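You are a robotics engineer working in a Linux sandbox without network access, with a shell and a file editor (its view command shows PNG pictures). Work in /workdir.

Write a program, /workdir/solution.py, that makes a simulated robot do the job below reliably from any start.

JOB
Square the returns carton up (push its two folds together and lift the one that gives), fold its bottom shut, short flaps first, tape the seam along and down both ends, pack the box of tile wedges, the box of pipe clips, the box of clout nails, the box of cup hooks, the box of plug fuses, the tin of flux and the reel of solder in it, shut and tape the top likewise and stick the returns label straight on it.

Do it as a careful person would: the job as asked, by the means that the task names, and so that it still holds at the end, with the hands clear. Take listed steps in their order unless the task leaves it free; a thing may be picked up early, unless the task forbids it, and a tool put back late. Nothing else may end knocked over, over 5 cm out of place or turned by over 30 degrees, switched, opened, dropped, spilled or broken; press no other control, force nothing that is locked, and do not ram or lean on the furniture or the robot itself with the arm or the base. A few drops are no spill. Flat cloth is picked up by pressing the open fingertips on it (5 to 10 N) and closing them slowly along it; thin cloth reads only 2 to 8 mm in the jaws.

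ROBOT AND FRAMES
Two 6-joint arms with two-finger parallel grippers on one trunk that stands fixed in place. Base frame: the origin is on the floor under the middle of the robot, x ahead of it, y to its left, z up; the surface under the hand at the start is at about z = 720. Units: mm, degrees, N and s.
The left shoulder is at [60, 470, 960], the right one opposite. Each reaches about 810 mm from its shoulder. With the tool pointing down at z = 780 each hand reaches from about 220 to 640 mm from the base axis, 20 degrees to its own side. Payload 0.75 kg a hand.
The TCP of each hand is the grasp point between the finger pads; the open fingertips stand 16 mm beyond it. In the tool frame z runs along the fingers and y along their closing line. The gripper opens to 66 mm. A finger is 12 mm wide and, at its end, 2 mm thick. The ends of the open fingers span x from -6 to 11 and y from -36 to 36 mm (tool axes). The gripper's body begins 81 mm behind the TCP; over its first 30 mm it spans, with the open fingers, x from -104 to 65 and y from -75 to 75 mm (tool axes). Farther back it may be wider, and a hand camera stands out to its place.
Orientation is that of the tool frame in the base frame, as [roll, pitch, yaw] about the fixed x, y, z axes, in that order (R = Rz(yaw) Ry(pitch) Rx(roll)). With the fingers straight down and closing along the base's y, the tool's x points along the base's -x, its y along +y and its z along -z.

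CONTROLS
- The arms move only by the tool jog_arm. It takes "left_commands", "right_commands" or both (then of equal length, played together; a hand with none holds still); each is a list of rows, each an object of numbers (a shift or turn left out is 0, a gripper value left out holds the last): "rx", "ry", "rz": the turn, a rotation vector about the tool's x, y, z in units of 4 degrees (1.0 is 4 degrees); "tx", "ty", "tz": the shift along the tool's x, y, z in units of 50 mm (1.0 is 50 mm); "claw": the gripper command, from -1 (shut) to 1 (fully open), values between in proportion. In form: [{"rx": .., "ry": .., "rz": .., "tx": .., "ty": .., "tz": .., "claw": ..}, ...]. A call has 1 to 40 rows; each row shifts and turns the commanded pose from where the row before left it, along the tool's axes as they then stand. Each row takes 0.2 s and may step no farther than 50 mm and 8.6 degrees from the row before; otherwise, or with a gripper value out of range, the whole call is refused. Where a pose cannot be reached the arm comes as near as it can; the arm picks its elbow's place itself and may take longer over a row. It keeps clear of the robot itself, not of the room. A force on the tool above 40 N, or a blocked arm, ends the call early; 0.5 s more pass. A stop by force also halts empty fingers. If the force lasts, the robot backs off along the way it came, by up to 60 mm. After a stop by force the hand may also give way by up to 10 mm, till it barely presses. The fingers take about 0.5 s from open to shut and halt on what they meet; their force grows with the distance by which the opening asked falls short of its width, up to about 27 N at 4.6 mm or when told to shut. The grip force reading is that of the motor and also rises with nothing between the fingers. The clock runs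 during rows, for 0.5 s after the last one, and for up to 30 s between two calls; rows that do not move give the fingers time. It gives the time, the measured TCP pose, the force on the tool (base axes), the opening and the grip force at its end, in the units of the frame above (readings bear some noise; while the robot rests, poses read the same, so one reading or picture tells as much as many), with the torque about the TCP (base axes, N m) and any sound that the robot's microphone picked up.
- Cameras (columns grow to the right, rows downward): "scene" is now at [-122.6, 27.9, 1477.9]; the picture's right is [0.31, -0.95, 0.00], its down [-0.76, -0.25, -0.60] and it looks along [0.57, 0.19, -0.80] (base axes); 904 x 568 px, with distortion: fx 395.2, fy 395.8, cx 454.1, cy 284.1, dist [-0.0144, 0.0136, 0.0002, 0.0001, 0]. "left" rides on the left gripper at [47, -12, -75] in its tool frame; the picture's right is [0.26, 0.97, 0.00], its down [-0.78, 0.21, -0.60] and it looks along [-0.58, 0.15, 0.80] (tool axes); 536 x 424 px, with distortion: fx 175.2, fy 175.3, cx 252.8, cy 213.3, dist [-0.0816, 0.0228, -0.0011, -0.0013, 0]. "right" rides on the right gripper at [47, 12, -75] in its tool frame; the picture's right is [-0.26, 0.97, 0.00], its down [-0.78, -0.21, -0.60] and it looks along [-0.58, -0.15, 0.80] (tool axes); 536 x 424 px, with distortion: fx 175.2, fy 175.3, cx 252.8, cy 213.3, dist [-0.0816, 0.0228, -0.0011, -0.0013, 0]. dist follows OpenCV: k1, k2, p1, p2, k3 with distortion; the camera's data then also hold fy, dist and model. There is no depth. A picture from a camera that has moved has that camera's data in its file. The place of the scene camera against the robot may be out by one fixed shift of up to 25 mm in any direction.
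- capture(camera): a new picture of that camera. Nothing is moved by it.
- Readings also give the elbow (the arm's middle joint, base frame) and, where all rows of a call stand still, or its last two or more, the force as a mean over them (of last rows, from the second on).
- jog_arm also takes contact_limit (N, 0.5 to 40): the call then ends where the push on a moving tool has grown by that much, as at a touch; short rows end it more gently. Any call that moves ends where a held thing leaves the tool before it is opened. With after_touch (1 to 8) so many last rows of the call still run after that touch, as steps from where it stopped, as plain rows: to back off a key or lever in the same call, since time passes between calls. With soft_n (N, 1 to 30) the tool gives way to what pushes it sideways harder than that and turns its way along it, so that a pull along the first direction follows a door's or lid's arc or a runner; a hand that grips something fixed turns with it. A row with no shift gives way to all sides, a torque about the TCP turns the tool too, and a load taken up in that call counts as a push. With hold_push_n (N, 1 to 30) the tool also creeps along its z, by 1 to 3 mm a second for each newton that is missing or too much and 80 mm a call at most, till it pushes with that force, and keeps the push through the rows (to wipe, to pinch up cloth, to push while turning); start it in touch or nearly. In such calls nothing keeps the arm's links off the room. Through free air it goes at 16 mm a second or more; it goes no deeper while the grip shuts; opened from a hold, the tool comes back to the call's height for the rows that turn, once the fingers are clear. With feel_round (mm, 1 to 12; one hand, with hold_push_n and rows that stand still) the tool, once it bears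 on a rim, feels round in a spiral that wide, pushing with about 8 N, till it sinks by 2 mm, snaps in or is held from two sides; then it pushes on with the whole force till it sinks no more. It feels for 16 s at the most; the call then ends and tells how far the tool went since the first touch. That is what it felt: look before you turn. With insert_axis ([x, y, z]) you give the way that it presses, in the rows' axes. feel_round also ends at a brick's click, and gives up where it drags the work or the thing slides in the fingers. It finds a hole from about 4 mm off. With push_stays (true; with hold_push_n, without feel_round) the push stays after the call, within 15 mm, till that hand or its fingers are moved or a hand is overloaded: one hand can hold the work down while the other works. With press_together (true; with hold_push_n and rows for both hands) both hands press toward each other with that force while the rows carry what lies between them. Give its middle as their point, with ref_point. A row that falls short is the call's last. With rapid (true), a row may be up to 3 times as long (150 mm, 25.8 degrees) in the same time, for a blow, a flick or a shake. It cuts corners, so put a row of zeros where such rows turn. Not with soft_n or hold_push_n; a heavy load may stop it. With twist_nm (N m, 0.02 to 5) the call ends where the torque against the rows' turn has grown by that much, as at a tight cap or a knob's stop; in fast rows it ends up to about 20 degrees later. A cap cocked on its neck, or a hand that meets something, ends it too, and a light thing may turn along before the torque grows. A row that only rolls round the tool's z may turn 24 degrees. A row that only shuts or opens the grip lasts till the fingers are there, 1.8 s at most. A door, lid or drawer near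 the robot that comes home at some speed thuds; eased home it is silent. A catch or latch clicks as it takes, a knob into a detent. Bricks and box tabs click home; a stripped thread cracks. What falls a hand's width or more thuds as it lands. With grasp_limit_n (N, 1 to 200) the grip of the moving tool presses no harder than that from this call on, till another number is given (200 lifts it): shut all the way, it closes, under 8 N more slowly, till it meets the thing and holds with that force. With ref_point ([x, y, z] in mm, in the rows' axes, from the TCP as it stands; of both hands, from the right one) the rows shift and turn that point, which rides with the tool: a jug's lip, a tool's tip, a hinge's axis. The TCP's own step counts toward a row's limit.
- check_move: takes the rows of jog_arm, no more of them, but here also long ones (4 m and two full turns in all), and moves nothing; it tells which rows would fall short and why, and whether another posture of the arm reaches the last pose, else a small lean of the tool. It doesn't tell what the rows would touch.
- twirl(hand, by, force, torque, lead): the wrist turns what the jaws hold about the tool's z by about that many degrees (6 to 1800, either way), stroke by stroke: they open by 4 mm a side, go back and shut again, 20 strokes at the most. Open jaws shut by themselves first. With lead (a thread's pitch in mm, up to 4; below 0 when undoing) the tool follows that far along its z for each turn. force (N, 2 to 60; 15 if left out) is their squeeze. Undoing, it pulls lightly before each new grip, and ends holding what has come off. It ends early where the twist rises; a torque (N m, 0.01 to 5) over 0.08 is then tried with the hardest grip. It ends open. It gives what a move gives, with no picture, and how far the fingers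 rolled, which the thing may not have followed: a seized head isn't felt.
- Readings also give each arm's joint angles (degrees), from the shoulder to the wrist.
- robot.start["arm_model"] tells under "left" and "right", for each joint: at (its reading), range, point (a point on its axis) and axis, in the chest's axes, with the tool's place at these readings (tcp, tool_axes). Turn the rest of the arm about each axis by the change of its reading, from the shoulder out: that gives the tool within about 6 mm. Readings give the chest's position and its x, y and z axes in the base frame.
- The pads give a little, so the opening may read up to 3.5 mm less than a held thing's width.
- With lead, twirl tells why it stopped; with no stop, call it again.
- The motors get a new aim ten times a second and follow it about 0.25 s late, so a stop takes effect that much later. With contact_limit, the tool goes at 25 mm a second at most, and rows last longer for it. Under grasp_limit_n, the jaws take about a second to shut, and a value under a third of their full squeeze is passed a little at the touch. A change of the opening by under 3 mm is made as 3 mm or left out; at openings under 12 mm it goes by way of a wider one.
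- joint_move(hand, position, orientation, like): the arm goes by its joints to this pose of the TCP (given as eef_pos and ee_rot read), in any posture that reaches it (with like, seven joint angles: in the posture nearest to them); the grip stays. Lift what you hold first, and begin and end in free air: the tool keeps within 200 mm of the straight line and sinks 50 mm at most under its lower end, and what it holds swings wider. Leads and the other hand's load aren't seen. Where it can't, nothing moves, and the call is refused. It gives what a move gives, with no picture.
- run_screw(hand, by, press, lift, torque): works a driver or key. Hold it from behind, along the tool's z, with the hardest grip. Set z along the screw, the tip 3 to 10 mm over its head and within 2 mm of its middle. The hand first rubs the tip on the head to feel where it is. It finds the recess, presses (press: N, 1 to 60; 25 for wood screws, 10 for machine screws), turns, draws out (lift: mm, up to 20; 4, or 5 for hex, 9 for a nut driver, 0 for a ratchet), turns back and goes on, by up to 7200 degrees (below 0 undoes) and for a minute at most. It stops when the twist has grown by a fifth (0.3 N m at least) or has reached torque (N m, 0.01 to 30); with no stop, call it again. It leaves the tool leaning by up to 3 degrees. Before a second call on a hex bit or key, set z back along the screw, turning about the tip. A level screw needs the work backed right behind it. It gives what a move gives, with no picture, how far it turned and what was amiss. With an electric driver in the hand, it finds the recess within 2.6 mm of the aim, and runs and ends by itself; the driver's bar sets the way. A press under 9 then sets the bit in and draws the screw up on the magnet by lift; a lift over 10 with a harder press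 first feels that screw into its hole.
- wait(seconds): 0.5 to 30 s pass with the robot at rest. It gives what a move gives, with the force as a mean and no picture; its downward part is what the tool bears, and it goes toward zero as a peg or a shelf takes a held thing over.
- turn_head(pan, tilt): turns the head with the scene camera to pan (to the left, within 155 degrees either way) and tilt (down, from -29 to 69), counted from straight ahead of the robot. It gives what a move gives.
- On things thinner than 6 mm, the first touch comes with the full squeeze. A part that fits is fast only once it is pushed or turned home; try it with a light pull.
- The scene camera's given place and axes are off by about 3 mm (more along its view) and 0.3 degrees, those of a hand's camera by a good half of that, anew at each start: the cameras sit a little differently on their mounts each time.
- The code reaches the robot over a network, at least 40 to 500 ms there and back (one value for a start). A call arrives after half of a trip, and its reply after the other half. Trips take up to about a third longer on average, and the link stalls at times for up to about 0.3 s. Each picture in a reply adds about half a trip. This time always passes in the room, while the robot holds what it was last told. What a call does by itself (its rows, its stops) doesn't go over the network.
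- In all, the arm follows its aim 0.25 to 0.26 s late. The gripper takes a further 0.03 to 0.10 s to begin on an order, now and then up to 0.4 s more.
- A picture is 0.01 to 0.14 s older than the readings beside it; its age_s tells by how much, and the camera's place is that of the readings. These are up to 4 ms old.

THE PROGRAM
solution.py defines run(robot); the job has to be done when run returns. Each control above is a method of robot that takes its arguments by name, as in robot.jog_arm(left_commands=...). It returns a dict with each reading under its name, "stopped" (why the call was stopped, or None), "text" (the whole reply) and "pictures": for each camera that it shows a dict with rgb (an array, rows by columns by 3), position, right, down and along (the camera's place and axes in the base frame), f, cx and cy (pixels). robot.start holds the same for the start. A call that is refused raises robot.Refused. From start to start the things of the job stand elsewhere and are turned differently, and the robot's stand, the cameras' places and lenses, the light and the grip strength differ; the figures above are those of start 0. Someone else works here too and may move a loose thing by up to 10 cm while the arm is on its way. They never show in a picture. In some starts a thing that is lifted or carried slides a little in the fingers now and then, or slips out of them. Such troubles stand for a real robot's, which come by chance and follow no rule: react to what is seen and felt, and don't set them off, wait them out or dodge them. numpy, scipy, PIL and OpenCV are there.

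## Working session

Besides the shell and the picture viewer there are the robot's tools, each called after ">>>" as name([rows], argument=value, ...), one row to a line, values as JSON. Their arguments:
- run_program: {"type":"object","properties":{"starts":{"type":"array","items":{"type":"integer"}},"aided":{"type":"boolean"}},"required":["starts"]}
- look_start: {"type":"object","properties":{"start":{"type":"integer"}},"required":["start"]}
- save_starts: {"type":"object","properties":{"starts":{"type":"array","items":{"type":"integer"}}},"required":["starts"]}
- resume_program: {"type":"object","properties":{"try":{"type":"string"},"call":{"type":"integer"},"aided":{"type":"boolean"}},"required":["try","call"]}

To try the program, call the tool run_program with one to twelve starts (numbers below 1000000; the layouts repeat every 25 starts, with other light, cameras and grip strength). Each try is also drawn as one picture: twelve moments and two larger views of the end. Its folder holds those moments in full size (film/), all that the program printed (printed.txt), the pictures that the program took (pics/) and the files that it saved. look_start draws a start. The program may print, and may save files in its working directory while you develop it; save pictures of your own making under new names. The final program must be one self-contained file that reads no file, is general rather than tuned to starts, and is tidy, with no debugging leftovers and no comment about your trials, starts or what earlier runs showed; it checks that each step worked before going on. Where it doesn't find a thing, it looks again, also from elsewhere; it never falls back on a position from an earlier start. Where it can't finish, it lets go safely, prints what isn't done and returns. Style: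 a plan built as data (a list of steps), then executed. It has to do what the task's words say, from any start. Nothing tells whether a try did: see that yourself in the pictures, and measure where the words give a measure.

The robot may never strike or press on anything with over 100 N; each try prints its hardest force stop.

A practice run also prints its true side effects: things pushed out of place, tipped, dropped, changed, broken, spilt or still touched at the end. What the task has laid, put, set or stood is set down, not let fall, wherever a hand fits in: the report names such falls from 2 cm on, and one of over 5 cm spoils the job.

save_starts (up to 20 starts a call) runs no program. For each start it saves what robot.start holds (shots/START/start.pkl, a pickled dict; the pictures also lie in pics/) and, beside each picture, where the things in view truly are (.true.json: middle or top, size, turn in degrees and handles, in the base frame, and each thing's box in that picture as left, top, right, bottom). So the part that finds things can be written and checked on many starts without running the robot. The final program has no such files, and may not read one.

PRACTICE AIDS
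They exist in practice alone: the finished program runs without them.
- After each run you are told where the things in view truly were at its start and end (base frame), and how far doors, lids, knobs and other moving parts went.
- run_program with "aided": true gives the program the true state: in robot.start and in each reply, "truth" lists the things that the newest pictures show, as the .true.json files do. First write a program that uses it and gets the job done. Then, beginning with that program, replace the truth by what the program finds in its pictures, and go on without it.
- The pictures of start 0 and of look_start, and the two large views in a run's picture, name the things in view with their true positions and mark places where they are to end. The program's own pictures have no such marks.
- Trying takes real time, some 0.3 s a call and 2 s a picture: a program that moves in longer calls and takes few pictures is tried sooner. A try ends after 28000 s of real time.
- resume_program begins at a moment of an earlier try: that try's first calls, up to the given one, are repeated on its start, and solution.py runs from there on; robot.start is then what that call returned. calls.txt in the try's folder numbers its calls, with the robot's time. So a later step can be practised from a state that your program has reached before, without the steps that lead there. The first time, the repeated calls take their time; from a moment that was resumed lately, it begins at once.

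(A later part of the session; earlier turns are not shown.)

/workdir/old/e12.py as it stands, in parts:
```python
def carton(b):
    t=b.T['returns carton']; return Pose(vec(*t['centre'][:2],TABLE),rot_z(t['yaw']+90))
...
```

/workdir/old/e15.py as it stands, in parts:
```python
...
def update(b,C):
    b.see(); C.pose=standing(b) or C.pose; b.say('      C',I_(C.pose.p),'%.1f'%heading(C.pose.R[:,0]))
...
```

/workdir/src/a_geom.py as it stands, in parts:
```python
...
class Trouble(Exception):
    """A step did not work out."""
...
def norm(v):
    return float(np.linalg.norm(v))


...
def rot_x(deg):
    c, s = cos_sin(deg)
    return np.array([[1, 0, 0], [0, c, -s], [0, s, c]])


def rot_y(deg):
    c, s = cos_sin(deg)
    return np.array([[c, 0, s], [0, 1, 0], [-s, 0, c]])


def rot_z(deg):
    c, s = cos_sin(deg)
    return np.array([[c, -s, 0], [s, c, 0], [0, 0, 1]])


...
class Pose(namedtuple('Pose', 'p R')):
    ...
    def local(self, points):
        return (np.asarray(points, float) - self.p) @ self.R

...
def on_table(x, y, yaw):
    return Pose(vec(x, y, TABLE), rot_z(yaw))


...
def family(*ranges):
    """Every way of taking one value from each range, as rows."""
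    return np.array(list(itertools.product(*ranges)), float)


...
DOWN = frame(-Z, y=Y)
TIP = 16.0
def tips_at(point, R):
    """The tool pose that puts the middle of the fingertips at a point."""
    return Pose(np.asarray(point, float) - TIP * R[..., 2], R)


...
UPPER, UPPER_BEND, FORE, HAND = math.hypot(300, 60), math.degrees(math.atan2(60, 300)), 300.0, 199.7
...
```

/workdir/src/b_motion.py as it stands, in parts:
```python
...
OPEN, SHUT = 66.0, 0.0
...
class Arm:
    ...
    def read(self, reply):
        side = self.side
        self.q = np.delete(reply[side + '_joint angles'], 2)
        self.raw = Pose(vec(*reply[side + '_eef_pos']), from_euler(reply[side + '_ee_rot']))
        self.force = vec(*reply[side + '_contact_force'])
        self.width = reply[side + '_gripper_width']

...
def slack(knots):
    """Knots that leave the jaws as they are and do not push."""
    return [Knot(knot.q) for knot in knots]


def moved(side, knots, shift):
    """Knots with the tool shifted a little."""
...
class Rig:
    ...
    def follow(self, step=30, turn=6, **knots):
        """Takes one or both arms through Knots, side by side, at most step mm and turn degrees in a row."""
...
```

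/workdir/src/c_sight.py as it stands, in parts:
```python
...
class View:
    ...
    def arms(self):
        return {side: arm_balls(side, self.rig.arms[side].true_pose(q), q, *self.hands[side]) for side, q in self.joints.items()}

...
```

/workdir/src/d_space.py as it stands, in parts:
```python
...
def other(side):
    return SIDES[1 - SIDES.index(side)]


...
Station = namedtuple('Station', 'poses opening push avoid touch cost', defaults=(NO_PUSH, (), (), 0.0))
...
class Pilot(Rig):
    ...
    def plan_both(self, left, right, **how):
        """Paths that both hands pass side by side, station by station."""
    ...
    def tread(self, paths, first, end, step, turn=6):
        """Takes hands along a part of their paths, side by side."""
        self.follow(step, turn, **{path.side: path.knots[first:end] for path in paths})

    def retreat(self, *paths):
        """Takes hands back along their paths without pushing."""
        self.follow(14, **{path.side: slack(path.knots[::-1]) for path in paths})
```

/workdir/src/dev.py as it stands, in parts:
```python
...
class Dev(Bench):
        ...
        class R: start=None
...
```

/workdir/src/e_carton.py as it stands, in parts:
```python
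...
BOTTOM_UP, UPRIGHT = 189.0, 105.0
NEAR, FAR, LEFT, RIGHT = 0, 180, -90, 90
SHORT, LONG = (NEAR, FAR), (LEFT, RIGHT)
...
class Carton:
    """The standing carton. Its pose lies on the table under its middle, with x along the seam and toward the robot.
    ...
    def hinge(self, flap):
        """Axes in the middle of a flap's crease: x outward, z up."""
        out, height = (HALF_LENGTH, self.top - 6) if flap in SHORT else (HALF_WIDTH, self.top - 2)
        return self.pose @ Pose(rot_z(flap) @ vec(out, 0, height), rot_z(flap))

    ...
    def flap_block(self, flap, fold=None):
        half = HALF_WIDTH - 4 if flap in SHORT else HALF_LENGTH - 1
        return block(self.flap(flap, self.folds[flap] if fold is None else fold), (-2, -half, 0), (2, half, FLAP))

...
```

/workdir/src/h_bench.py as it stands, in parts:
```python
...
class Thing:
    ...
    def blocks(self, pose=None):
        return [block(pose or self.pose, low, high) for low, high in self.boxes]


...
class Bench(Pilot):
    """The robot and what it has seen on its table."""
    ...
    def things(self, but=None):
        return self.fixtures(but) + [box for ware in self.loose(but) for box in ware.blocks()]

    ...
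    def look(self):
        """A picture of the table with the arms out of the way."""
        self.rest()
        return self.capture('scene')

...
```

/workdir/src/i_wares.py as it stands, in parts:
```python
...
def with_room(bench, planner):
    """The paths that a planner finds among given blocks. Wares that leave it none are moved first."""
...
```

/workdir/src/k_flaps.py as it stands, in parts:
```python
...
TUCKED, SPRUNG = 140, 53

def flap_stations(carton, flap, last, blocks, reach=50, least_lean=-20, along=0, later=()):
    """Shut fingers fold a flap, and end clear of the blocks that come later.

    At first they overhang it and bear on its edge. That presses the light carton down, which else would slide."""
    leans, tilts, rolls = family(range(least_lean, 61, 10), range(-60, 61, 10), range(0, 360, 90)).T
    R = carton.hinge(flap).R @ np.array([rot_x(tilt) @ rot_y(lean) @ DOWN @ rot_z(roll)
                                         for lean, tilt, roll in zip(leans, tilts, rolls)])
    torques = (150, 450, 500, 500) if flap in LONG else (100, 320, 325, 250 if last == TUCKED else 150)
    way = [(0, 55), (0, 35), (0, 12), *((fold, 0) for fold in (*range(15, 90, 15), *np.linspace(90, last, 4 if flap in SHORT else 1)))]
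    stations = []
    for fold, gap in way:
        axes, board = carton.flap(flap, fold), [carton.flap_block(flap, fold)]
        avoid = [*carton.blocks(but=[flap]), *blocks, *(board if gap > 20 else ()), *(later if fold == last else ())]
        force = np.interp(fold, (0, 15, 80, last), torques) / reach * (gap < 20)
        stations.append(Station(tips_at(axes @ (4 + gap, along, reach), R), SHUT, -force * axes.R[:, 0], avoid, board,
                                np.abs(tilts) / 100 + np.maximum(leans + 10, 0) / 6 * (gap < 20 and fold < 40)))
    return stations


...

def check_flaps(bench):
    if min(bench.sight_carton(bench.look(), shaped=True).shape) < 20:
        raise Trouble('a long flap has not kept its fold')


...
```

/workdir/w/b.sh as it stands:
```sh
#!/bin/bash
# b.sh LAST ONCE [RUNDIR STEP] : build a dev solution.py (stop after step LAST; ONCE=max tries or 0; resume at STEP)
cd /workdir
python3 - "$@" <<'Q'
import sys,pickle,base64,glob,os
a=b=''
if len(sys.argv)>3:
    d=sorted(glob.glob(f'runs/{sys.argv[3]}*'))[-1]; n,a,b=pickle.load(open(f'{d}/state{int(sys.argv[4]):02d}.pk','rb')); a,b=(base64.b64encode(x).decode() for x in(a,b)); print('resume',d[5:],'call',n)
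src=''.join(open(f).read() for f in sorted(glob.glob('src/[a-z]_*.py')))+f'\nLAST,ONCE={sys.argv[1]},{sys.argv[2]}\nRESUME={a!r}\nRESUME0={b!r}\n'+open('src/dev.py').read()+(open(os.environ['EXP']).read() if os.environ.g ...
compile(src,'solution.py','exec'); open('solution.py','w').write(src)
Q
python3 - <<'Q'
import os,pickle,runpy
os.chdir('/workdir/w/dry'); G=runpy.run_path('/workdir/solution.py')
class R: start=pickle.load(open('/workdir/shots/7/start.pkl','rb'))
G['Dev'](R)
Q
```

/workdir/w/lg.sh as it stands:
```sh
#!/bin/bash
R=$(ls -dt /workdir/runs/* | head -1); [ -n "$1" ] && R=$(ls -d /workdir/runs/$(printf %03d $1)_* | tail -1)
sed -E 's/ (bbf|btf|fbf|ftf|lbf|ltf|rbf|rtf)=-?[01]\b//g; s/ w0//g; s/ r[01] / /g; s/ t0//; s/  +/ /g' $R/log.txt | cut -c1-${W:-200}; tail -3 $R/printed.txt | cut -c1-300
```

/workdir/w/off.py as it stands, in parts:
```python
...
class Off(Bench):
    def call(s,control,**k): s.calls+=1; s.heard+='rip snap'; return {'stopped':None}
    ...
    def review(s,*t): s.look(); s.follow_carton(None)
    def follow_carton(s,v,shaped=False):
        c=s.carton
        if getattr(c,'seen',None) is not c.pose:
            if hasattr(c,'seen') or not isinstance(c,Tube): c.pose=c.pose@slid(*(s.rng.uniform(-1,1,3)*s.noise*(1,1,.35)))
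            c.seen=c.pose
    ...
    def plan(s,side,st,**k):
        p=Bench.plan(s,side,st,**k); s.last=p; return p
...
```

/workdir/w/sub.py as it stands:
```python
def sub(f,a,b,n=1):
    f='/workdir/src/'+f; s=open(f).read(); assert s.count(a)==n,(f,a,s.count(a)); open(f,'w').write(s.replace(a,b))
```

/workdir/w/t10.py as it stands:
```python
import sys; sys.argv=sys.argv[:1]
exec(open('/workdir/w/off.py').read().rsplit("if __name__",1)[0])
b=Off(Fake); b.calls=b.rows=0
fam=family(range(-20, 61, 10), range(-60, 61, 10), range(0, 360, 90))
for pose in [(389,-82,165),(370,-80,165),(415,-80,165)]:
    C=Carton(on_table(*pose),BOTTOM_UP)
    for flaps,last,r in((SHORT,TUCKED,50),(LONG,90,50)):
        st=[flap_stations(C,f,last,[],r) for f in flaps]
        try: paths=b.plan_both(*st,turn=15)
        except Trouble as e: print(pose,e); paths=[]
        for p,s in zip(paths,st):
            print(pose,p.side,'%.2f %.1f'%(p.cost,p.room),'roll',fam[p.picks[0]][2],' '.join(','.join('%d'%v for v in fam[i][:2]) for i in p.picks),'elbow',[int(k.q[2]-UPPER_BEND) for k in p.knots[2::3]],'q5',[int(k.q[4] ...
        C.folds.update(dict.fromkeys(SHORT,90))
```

```bash
cd /workdir; python3 - <<'E'
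exec(open('/workdir/w/sub.py').read())
sub('k_flaps.py','''    stations = []
    for fold, gap in way:''','''    stations, centring = [], 50 * np.sin(np.radians(tilts))[:, None] * carton.hinge(flap).R[:, 1]
    for fold, gap in way:''')
sub('k_flaps.py',"tips_at(axes @ (4 + gap, along, reach), R)","tips_at(axes @ (4 + gap, along, reach) + centring, R)")
E
python3 - <<'E'
import numpy as np
exec(open('/workdir/src/a_geom.py').read())
print((rot_x(30)@DOWN)[:,2])
E
export OMP_NUM_THREADS=1 OPENBLAS_NUM_THREADS=1; python3 w/t10.py; w/b.sh 99 2 059 5
```

```text
[ 0.         0.5       -0.8660254]
(389, -82, 165) left 0.85 9.5 roll 180.0 0,10 0,10 -10,20 -10,20 -10,20 0,10 10,0 10,0 10,0 10,0 10,0 0,0 elbow [41, 24, 25, 20] q5 [81, 89, 86, 91]
(389, -82, 165) right 1.45 5.4 roll 0.0 -10,20 0,20 -10,10 0,10 10,10 10,10 10,10 10,0 10,0 10,0 10,0 10,0 elbow [37, 30, 29, 30] q5 [77, 91, 96, 92]
(389, -82, 165) left 0.90 11.0 roll 90.0 0,-10 0,-10 -10,-20 -10,-30 -10,-30 0,-30 0,-30 0,-30 0,-30 elbow [25, 38, 36] q5 [88, 67, 65]
(389, -82, 165) right 1.93 7.2 roll 270.0 -10,0 0,0 0,0 10,0 20,0 30,0 40,0 50,-10 50,-10 elbow [78, 95, 107] q5 [77, 44, 38]
(370, -80, 165) left 0.69 9.5 roll 180.0 0,0 0,0 -10,10 -10,20 -10,20 0,10 10,0 10,0 10,0 10,0 10,0 0,0 elbow [33, 31, 31, 28] q5 [91, 85, 83, 87]
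(370, -80, 165) right 1.28 5.5 roll 0.0 -10,20 0,20 -10,10 0,10 10,10 10,10 10,10 10,0 20,0 20,0 10,0 10,0 elbow [44, 39, 25, 38] q5 [74, 87, 103, 88]
(370, -80, 165) left 0.79 11.0 roll 90.0 0,-10 0,-10 -10,-20 -10,-30 -10,-30 0,-30 0,-30 0,-30 0,-30 elbow [33, 43, 42] q5 [85, 66, 64]
(370, -80, 165) right 1.96 7.2 roll 270.0 -10,0 0,0 0,0 10,0 20,0 30,0 40,0 50,-10 50,-10 elbow [81, 98, 110] q5 [76, 42, 36]
(415, -80, 165) left 1.18 1.3 roll 180.0 0,10 0,10 -10,20 -10,20 -10,20 0,20 10,10 20,0 20,0 20,0 10,0 10,0 elbow [35, 33, 36, 32] q5 [84, 77, 74, 78]
(415, -80, 165) right 1.55 4.4 roll 0.0 -10,30 0,30 -10,20 0,20 10,20 10,20 0,10 0,10 0,0 0,0 0,0 0,0 elbow [39, 31, 28, 29] q5 [68, 84, 91, 87]
(415, -80, 165) left 1.18 8.9 roll 90.0 0,-20 0,-20 -10,-30 -10,-30 0,-30 0,-30 0,-30 0,-30 0,-30 elbow [34, 31, 29] q5 [76, 69, 67]
(415, -80, 165) right 1.88 7.2 roll 270.0 -10,0 0,0 0,0 10,0 20,0 30,0 40,0 50,-10 50,-10 elbow [72, 90, 102] q5 [78, 46, 40]
resume 059_start7 call 118
```

>>> resume_program(try="059_start7", call=118, aided=true)

```text
start 7: the program ran to its end; ended at 444 s after 26 calls; force stops 0; side effects: none; picture: runs/065_start7/film.png
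truly, at the start (base frame, mm): returns carton middle [390.0, -75.0, 722.0], turned -90.0 degrees; box of tile wedges middle [391.0, 173.0, 738.0], turned -16.0 degrees; returns carton inside top [345.0, -75.0, 808.0], turned -90.0 degrees; box of pipe clips middle [247.0, 144.0, 737.0], turned -10.0 degrees; box of clout nails middle [556.0, 247.0, 736.0], turned 45.0 degrees; box of cup hooks middle [244.0, 295.0, 734.0], turned -54.0 degrees; box of plug fuses middle [572.0, -89.0, 731.0], turned -177.0 degrees; tin of flux middle [621.0, 72.0, 737.0], turned -66.0 degrees; reel of solder middle [452.0, 312.0, 734.0], turned -78.0 degrees; returns label middle [615.0, -395.0, 795.0], turned -90.0 degrees; returns carton front bottom flap middle [296.0, -75.0, 722.0], turned to 0.0 degrees (shut 90.0, open 0.0); returns carton left bottom flap middle [300.0, -40.0, 729.0], turned to 0.0 degrees (shut 90.0, open 0.0); returns carton left wall middle [390.0, -40.0, 729.0], turned to 2.0 degrees (shut 90.0, open 0.0); returns carton back bottom flap middle [296.0, -245.0, 732.0], turned to 0.0 degrees (shut 90.0, open 0.0); returns carton back wall middle [390.0, -245.0, 732.0], turned to 178.0 degrees (shut 90.0, open 0.0); returns carton left top flap middle [480.0, -40.0, 729.0], turned to 0.0 degrees (shut 90.0, open 0.0)
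truly, at the end (base frame, mm): returns carton middle [311.0, 70.0, 856.0], turned -173.0 degrees; box of tile wedges middle [393.0, 181.0, 738.0], turned -16.0 degrees; returns carton inside top [322.0, -16.0, 901.0], turned -173.0 degrees; box of pipe clips middle [363.0, 275.0, 737.0], turned -34.0 degrees; box of clout nails middle [556.0, 247.0, 736.0], turned 45.0 degrees; box of cup hooks middle [244.0, 295.0, 734.0], turned -54.0 degrees; box of plug fuses middle [305.0, -460.0, 731.0], turned -178.0 degrees; tin of flux middle [621.0, 72.0, 737.0], turned -66.0 degrees; reel of solder middle [452.0, 312.0, 734.0], turned -78.0 degrees; returns label middle [615.0, -395.0, 795.0], turned -90.0 degrees; red tape gun middle [424.0, -523.0, 749.0], turned 5.0 degrees; returns carton back bottom flap middle [319.0, -104.0, 950.0], turned to -1.5 degrees (shut 90.0, open 0.0); returns carton front bottom flap middle [311.0, 71.0, 950.0], turned to -1.3 degrees (shut 90.0, open 0.0); returns carton back wall middle [319.0, -103.0, 856.0], turned to 94.6 degrees (shut 90.0, open 0.0); label feeder middle [641.0, -395.0, 757.0], turned -90.0 degrees
truly, parts that move: returns carton front bottom flap turns from 90 (shut) to 0 (open) degrees: 0 at the start, -8.7 to 0.1 on the way, -1.3 at the end; returns carton left bottom flap turns from 90 (shut) to 0 (open) degrees: 0 at the start, -9.4 to 12 on the way, -1.3 at the end; returns carton left wall turns from 90 (shut) to 0 (open) degrees: 2 at the start, 2 to 96.2 on the way, 85.4 at the end; returns carton back bottom flap turns from 90 (shut) to 0 (open) degrees: 0 at the start, -1.5 to 0 on the way, -1.5 at the end; returns carton back wall turns from 90 (shut) to 0 (open) degrees: 178 at the start, 87 to 178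 on the way, 94.6 at the end; returns carton left top flap turns from 90 (shut) to 0 (open) degrees: 0 at the start, 0 to 0 on the way, 0 at the end; returns carton back top flap turns from 90 (shut) to 0 (open) degrees: -0 at the start, -0 to 0.6 on the way, 0.6 at the end; returns carton right bottom flap turns from 90 (shut) to 0 (open) degrees: -0 at the start, -0 to 105.4 on the way, 31.6 at the end
fold the bottom shut: the carton has slid away from the fingers
fold the bottom shut: a flap does not go down
FAILED at 5
```

```bash
cd /workdir; w/lg.sh | grep -v 'travel\|feel_t\|back_out' | head -90
```

```text
== 5 fold the bottom shut n=118 t=322 cpu=1
 [119s] C 417,2,856 y165 t90 bw=92
 carton 390,-82,165 -> 390,-82,165 q0.83
122 grip R 562,-114,966 e -3,4,-2 F -5,-3,-2
124 fold_along L 309,-58,879 e 3,1,-4 F 1,5,0 R 487,-108,900 e 11,-3,17 r3 F -3,-2,17
126 fold_pair L 215,-36,968 e 0,-1,-1 F 2,-8,2 R 564,-115,967 e 0,2,-1 F 9,4,1
 [129s] C 351,29,856 y169 t90 bbf=-2 bw=93
 carton 390,-82,165 -> 352,-57,173 q0.87
!! fold the bottom shut: the carton has slid away from the fingers
 [132s] C 351,29,856 y169 t90 bbf=-2 bw=93
 carton 352,-57,173 -> 330,-57,170 q0.86
136 fold_along L 276,-33,891 e 31,8,8 r5 F 16,-10,6 R 431,-76,906 e 13,-4,23 r3 F 2,3,14
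!! fold the bottom shut: a flap does not go down
!! FAILED at 5
fold the bottom shut: the carton has slid away from the fingers
fold the bottom shut: a flap does not go down
FAILED at 5
```

```bash
cd /workdir; python3 - <<'E'
exec(open('/workdir/w/sub.py').read())
sub('k_flaps.py',"np.abs(tilts) / 100 + np.maximum(leans + 10, 0) / 6 * (gap < 20 and fold < 40)))","np.where((leans > -10) & (gap < 20 and fold < 40), np.inf, np.abs(tilts) / 100)))")
sub('k_flaps.py',"range(0, 360, 90)).T\n    R = carton.hinge","ROLLS).T\n    R = carton.hinge")
E
cat > w/t10.py <<'E'
import sys; sys.argv=sys.argv[:1]
exec(open('/workdir/w/off.py').read().rsplit("if __name__",1)[0])
b=Off(Fake); b.calls=b.rows=0
for pose in [(389,-82,165),(370,-90,165),(415,-80,165)]:
  for ROLLS in ((0,),(90,270)):
    fam=family(range(-20, 61, 10), range(-60, 61, 10), ROLLS)
    C=Carton(on_table(*pose),BOTTOM_UP)
    for flaps,last,r in((SHORT,TUCKED,45),(LONG,90,45)):
        st=[flap_stations(C,f,last,[],r) for f in flaps]
        try: paths=b.plan_both(*st,turn=15)
        except Trouble as e: print(pose,ROLLS,flaps,e); paths=[]
        for p,s in zip(paths,st):
            print(pose,p.side,'%.2f %.1f'%(p.cost,p.room),'roll',fam[p.picks[0]][2],' '.join(','.join('%d'%v for v in fam[i][:2]) for i in p.picks),'elbow',[int(k.q[2]-UPPER_BEND) for k in p.knots[2::3]],'q6',[int(k.q[5]) for k in p.knots[2::3]])
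        C.folds.update(dict.fromkeys(SHORT,90))
E
export OMP_NUM_THREADS=1 OPENBLAS_NUM_THREADS=1; python3 w/t10.py
```

```text
(389, -82, 165) left 1.03 10.0 roll 0.0 0,0 0,0 -10,10 -10,20 -10,20 0,10 10,0 10,0 10,0 10,0 10,0 0,0 elbow [28, 27, 27, 21] q6 [-130, -131, -127, -129]
(389, -82, 165) right 0.58 7.4 roll 0.0 -10,20 0,20 -10,10 -10,0 -10,0 -10,0 -10,0 -10,0 -10,0 -10,0 -10,0 -10,0 elbow [38, 40, 49, 50] q6 [54, 59, 62, 61]
(389, -82, 165) (0,) (-90, 90) the left hand finds no room at [437. -19. 959.]
(389, -82, 165) left 1.02 4.0 roll 270.0 0,0 0,0 -10,10 -10,20 -10,20 0,10 0,10 0,10 0,10 0,10 0,10 0,20 elbow [28, 27, 26, 49] q6 [-40, -41, -42, -48]
(389, -82, 165) right 1.22 4.0 roll 270.0 -10,20 0,20 -10,10 -10,10 -10,10 0,10 10,10 10,10 10,10 10,10 10,10 0,20 elbow [38, 42, 41, 61] q6 [-35, -36, -39, -43]
(389, -82, 165) (90, 270) (-90, 90) the left hand finds no room at [437. -19. 959.]
(370, -90, 165) left 1.03 10.0 roll 0.0 0,0 0,0 -10,10 -10,20 -10,20 0,10 10,0 10,0 10,0 10,0 10,0 0,0 elbow [29, 27, 27, 21] q6 [-128, -129, -125, -127]
(370, -90, 165) right 0.45 9.9 roll 0.0 -10,10 0,10 -10,0 -10,0 -10,0 -10,0 -10,0 -10,0 -10,0 -10,0 -10,0 -10,0 elbow [36, 49, 57, 58] q6 [56, 61, 63, 63]
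(370, -90, 165) (0,) (-90, 90) the left hand finds no room at [418. -27. 959.]
(370, -90, 165) left 1.00 4.0 roll 270.0 0,0 0,0 -10,10 -10,20 -10,20 0,10 0,10 0,10 0,10 0,10 0,10 0,20 elbow [29, 27, 27, 49] q6 [-38, -39, -40, -46]
(370, -90, 165) right 1.12 4.0 roll 270.0 -20,0 -10,0 -10,0 -10,0 -10,0 0,0 10,10 10,10 10,10 10,10 10,10 0,20 elbow [36, 40, 50, 68] q6 [-33, -33, -40, -44]
(370, -90, 165) (90, 270) (-90, 90) the left hand finds no room at [418. -27. 959.]
(415, -80, 165) left 1.21 5.3 roll 0.0 0,10 0,10 -10,20 -10,20 -10,20 0,20 10,10 20,0 20,0 20,0 20,0 10,0 elbow [36, 35, 38, 33] q6 [-137, -137, -124, -128]
(415, -80, 165) right 0.75 5.6 roll 0.0 -10,30 0,30 -10,20 -10,10 -20,0 -20,0 -20,0 -20,0 -20,0 -20,0 -20,0 -20,0 elbow [40, 41, 49, 50] q6 [51, 63, 66, 67]
(415, -80, 165) (0,) (-90, 90) the left hand finds no room at [463. -17. 959.]
(415, -80, 165) left 1.13 4.0 roll 270.0 0,10 0,10 -10,20 -10,20 -10,20 0,20 10,10 10,10 10,10 10,10 10,10 0,20 elbow [36, 35, 36, 44] q6 [-47, -47, -41, -50]
(415, -80, 165) right 1.20 4.0 roll 270.0 -10,30 0,30 -10,20 -10,20 -10,20 0,20 0,10 0,10 0,10 0,10 0,10 0,20 elbow [40, 44, 41, 53] q6 [-38, -41, -36, -44]
(415, -80, 165) (90, 270) (-90, 90) the left hand finds no room at [463. -17. 959.]
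```

```bash
cd /workdir; python3 - <<'E'
s=open('src/k_flaps.py').read()
a=s.index('def flap_stations'); b=s.index('def check_flaps')
new='''def flap_stations(carton, flap, way, blocks, along=0, later=()):
    """Shut fingers on a flap, for each fold, reach from the crease, gap and force of a way. They end clear of later blocks.

    Fingers that push an upright flap overhang it and bear on its edge. That presses the light carton down."""
    hinge = carton.hinge(flap)
    leans, tilts, rolls = family(range(-20, 61, 10), range(-60, 61, 10), range(0, 360, 90)).T
    R = hinge.R @ np.array([rot_x(tilt) @ rot_y(lean) @ DOWN @ rot_z(roll) for lean, tilt, roll in zip(leans, tilts, rolls)])
    stations, centring = [], 50 * np.sin(np.radians(tilts))[:, None] * hinge.R[:, 1]
    for fold, reach, gap, force in way:
        axes, board = carton.flap(flap, fold), [carton.flap_block(flap, fold)]
        avoid = [*carton.blocks(but=[flap]), *blocks, *(board if gap > 20 else ()), *(later if fold == way[-1][0] else ())]
        barred = leans > -10 if force and fold < 40 else (leans < 30) & (way[-1][0] == 0)
        stations.append(Station(tips_at(axes @ (4 + gap, along, reach) + centring, R), SHUT, -force * axes.R[:, 0], avoid, board,
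                                np.where(barred, np.inf, np.abs(tilts) / 100 + (rolls == 180))))
    return stations


def folding(flap, last):
    """The way of fingers that fold a flap; on a long one they end pressing the carton down."""
    reach, forces = (55, (3, 8, 9, 18)) if flap in LONG else (45, (2, 7, 7, 5.5 if last == TUCKED else 3.5))
    folds = [0, *range(15, 90, 15), *np.linspace(90, last, 4 if flap in SHORT else 1)]
    return [(0, reach, 55, 0), (0, reach, 35, 0)] + [(fold, reach, 12 * (fold == 0), np.interp(fold, (0, 15, 80, last), forces))
                                                     for fold in folds]


def check_folded(bench, side, flap, fold):
    """Feels whether a hand has got its flap as far as it should."""
    out, _, up = bench.carton.hinge(flap).local(bench.arms[side].pose @ (TIP * Z))
    if not -16 < math.degrees(math.atan2(4 - out, up)) % 360 - fold < (12 if flap in LONG else 25):
        raise Trouble('a flap does not go down')


def check_unmoved(bench):
    """Fingers that went their way have folded the flaps, unless the carton has gone with them."""
    before = bench.carton.pose
    bench.follow_carton(bench.look())
    if norm(bench.carton.pose.p - before.p) > 30:
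        raise Trouble('the carton has slid away from the fingers')


def fold_short_flaps(bench, last, along=0, later=()):
    """Tucks the near flap in and folds the far one, and holds them till their creases have set. Returns the hands' paths.

    Hands that sink between the long flaps sway a little, to slip off an edge that they may have met."""
    carton = bench.carton
    paths = with_room(bench, lambda blocks: bench.plan_both(
        flap_stations(carton, NEAR, folding(NEAR, TUCKED), blocks),
        flap_stations(carton, FAR, folding(FAR, last), blocks, along, later), turn=15))
    bench.reach_for(*paths)
    bench.tread(paths, 1, -2, 6)
    bench.follow(6, **{path.side: [moved(path.side, path.knots[-3:-2], sway * carton.pose.R[:, 1])[0] for sway in (11, -11, 0)]
                       for path in paths[:1 + (last == TUCKED)]})
    bench.tread(paths, -2, None, 6)
    check_folded(bench, 'left', NEAR, TUCKED)
    check_folded(bench, 'right', FAR, last)
    bench.call('wait', seconds=26)
    return paths


def sweep(carton, flap):
    return [carton.flap_block(flap, fold) for fold in range(15, 91, 15)]


def fold_long_flaps(bench, way_out):
    """The left hand folds its flap and holds the carton by it. The right one then takes a way out and folds the other."""
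    carton, paths = bench.carton, []
    for side, flap, later in (('left', LEFT, sweep(carton, RIGHT)), ('right', RIGHT, ())):
        if side == 'right':
            bench.follow(10, right=way_out)
        paths.append(bench.plan(side, flap_stations(carton, flap, folding(flap, 90), bench.things(), 0, later), turn=15))
        bench.reach_for(paths[-1])
        bench.tread(paths[-1:], 1, None, 6)
        check_folded(bench, side, flap, 90)
        carton.folds[flap] = SPRUNG
    bench.call('wait', seconds=25)
    bench.retreat(*paths)
    check_unmoved(bench)


def fold_bottom(bench):
    """The empty carton needs a finger behind it while the first long flap is pushed."""
    carton = bench.carton
    bench.review()
    if carton.folds[NEAR] == 0:
        bench.retreat(*fold_short_flaps(bench, TUCKED))
        carton.folds.update(dict.fromkeys(SHORT, 90))
        check_unmoved(bench)
    backing = bench.plan('right', flap_stations(carton, RIGHT, [(0, 30, gap, 0) for gap in (45, 22, -1)], bench.things()))
    bench.reach_for(backing)
    bench.tread([backing], 1, None, 6)
    fold_long_flaps(bench, backing.knots[::-1])


def fold_top(bench):
    """Over the wares only the near short flap can be tucked in; the far one is held till a long flap covers it."""
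    carton = bench.carton
    bench.review()
    near, far = fold_short_flaps(bench, 97, -35, sweep(carton, LEFT))
    bench.retreat(near)
    carton.folds.update(dict.fromkeys(SHORT, 90))
    fold_long_flaps(bench, [moved('right', slack(far.knots[-1:]), carton.pose.R @ shift)[0]
                            for shift in ((0, 0, 0), (0, 0, 25), (-10, 15, 45))])


'''
open('src/k_flaps.py','w').write(s[:a]+new+s[b:])
E
cat > w/t10.py <<'E'
import sys; sys.argv=sys.argv[:1]
exec(open('/workdir/w/off.py').read().rsplit("if __name__",1)[0])
fam=family(range(-20, 61, 10), range(-60, 61, 10), range(0,360,90))
class O(Off):
    def reach_for(s,*ps):
        for p in ps: print('  ',p.side,'%.2f %.1f'%(p.cost,p.room),'roll',fam[p.picks[0]][2],' '.join(','.join('%d'%v for v in fam[i][:2]) for i in p.picks),'elbow',[int(k.q[2]-UPPER_BEND) for k in p.knots[2::3]],'q5',[int(k.q[4]) for k in p.knots[2::3]])
        Bench.reach_for(s,*ps)
for pose,top in [((389,-82,165),BOTTOM_UP),((415,-80,165),BOTTOM_UP),((412,-55,152),UPRIGHT),((425,-60,156),UPRIGHT)]:
    b=O(Fake); b.calls=b.rows=b.pics=0; b.noise=0; b.rng=np.random.default_rng(0); b.guards=[]; b.carton=Carton(on_table(*pose),top); print(pose)
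    try: (fold_bottom if top==BOTTOM_UP else fold_top)(b)
    except Trouble as e: print(e)
E
export OMP_NUM_THREADS=1 OPENBLAS_NUM_THREADS=1; python3 w/t10.py
```

```text
(389, -82, 165)
   left 1.11 4.0 roll 270.0 0,10 0,10 -10,20 -10,20 -10,20 0,10 0,10 0,10 0,10 0,10 0,10 0,20 elbow [42, 27, 26, 49] q5 [80, 87, 85, 63]
   right 1.02 7.4 roll 0.0 -10,20 0,20 -10,10 -10,0 -10,0 -10,0 0,0 10,0 10,0 10,0 0,0 0,0 elbow [38, 40, 27, 41] q5 [76, 83, 97, 82]
   right 1.21 22.3 roll 270.0 30,0 30,0 30,0 elbow [102] q5 [43]
   left 1.25 15.7 roll 90.0 0,-10 0,-10 -10,-20 -10,-30 -10,-30 0,-30 10,-20 10,-20 10,-20 elbow [24, 36, 37] q5 [89, 69, 65]
the right hand finds no room at [ 341. -143.  969.]
(415, -80, 165)
   left 1.22 4.0 roll 270.0 0,10 0,10 -10,20 -10,20 -10,20 0,20 10,10 10,10 10,10 10,10 10,10 0,20 elbow [36, 35, 36, 44] q5 [83, 76, 73, 66]
   right 0.99 5.6 roll 0.0 -10,30 0,30 -10,20 -10,10 -10,10 -10,10 -10,0 -10,0 -10,0 -10,0 -10,0 -10,0 elbow [40, 43, 39, 41] q5 [67, 73, 80, 76]
   right 1.17 22.3 roll 270.0 30,0 30,0 30,0 elbow [97] q5 [45]
   left 1.67 2.7 roll 90.0 10,-10 0,-20 -10,-30 -10,-30 -10,-40 0,-30 10,-30 10,-30 10,-30 elbow [32, 29, 42] q5 [77, 71, 53]
the right hand finds no room at [ 371. -128.  964.]
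(412, -55, 152)
   left 0.85 10.0 roll 0.0 0,0 0,0 -10,10 -10,10 -10,10 0,0 0,0 0,0 0,0 0,0 0,0 0,0 elbow [52, 43, 39, 46] q5 [79, 79, 78, 70]
   right 0.77 8.4 roll 90.0 -10,0 -10,0 -10,0 -10,0 -10,0 0,0 10,0 10,0 10,0 10,0 10,0 10,0 elbow [47, 49, 48, 48] q5 [74, 76, 77, 77]
   left 0.86 8.5 roll 270.0 -10,-20 -10,-20 -10,-20 -10,-30 -10,-30 0,-30 10,-30 10,-30 10,-30 elbow [42, 52, 57] q5 [67, 47, 35]
the right hand finds no room at [358. -92. 880.]
(425, -60, 156)
   left 0.91 10.0 roll 0.0 0,0 0,0 -10,10 -10,10 -10,10 0,0 0,0 0,0 0,0 0,0 0,0 0,0 elbow [47, 35, 30, 39] q5 [80, 82, 82, 74]
   right 0.83 8.4 roll 90.0 -10,10 -10,0 -10,0 -10,0 -10,0 -10,0 0,0 10,0 10,0 10,0 10,0 10,0 elbow [40, 51, 40, 41] q5 [76, 71, 82, 81]
   left 0.86 8.5 roll 270.0 -10,-20 -10,-20 -10,-20 -10,-30 -10,-30 0,-30 10,-30 10,-30 10,-30 elbow [36, 47, 53] q5 [71, 50, 37]
the right hand finds no room at [ 374. -100.  880.]
```

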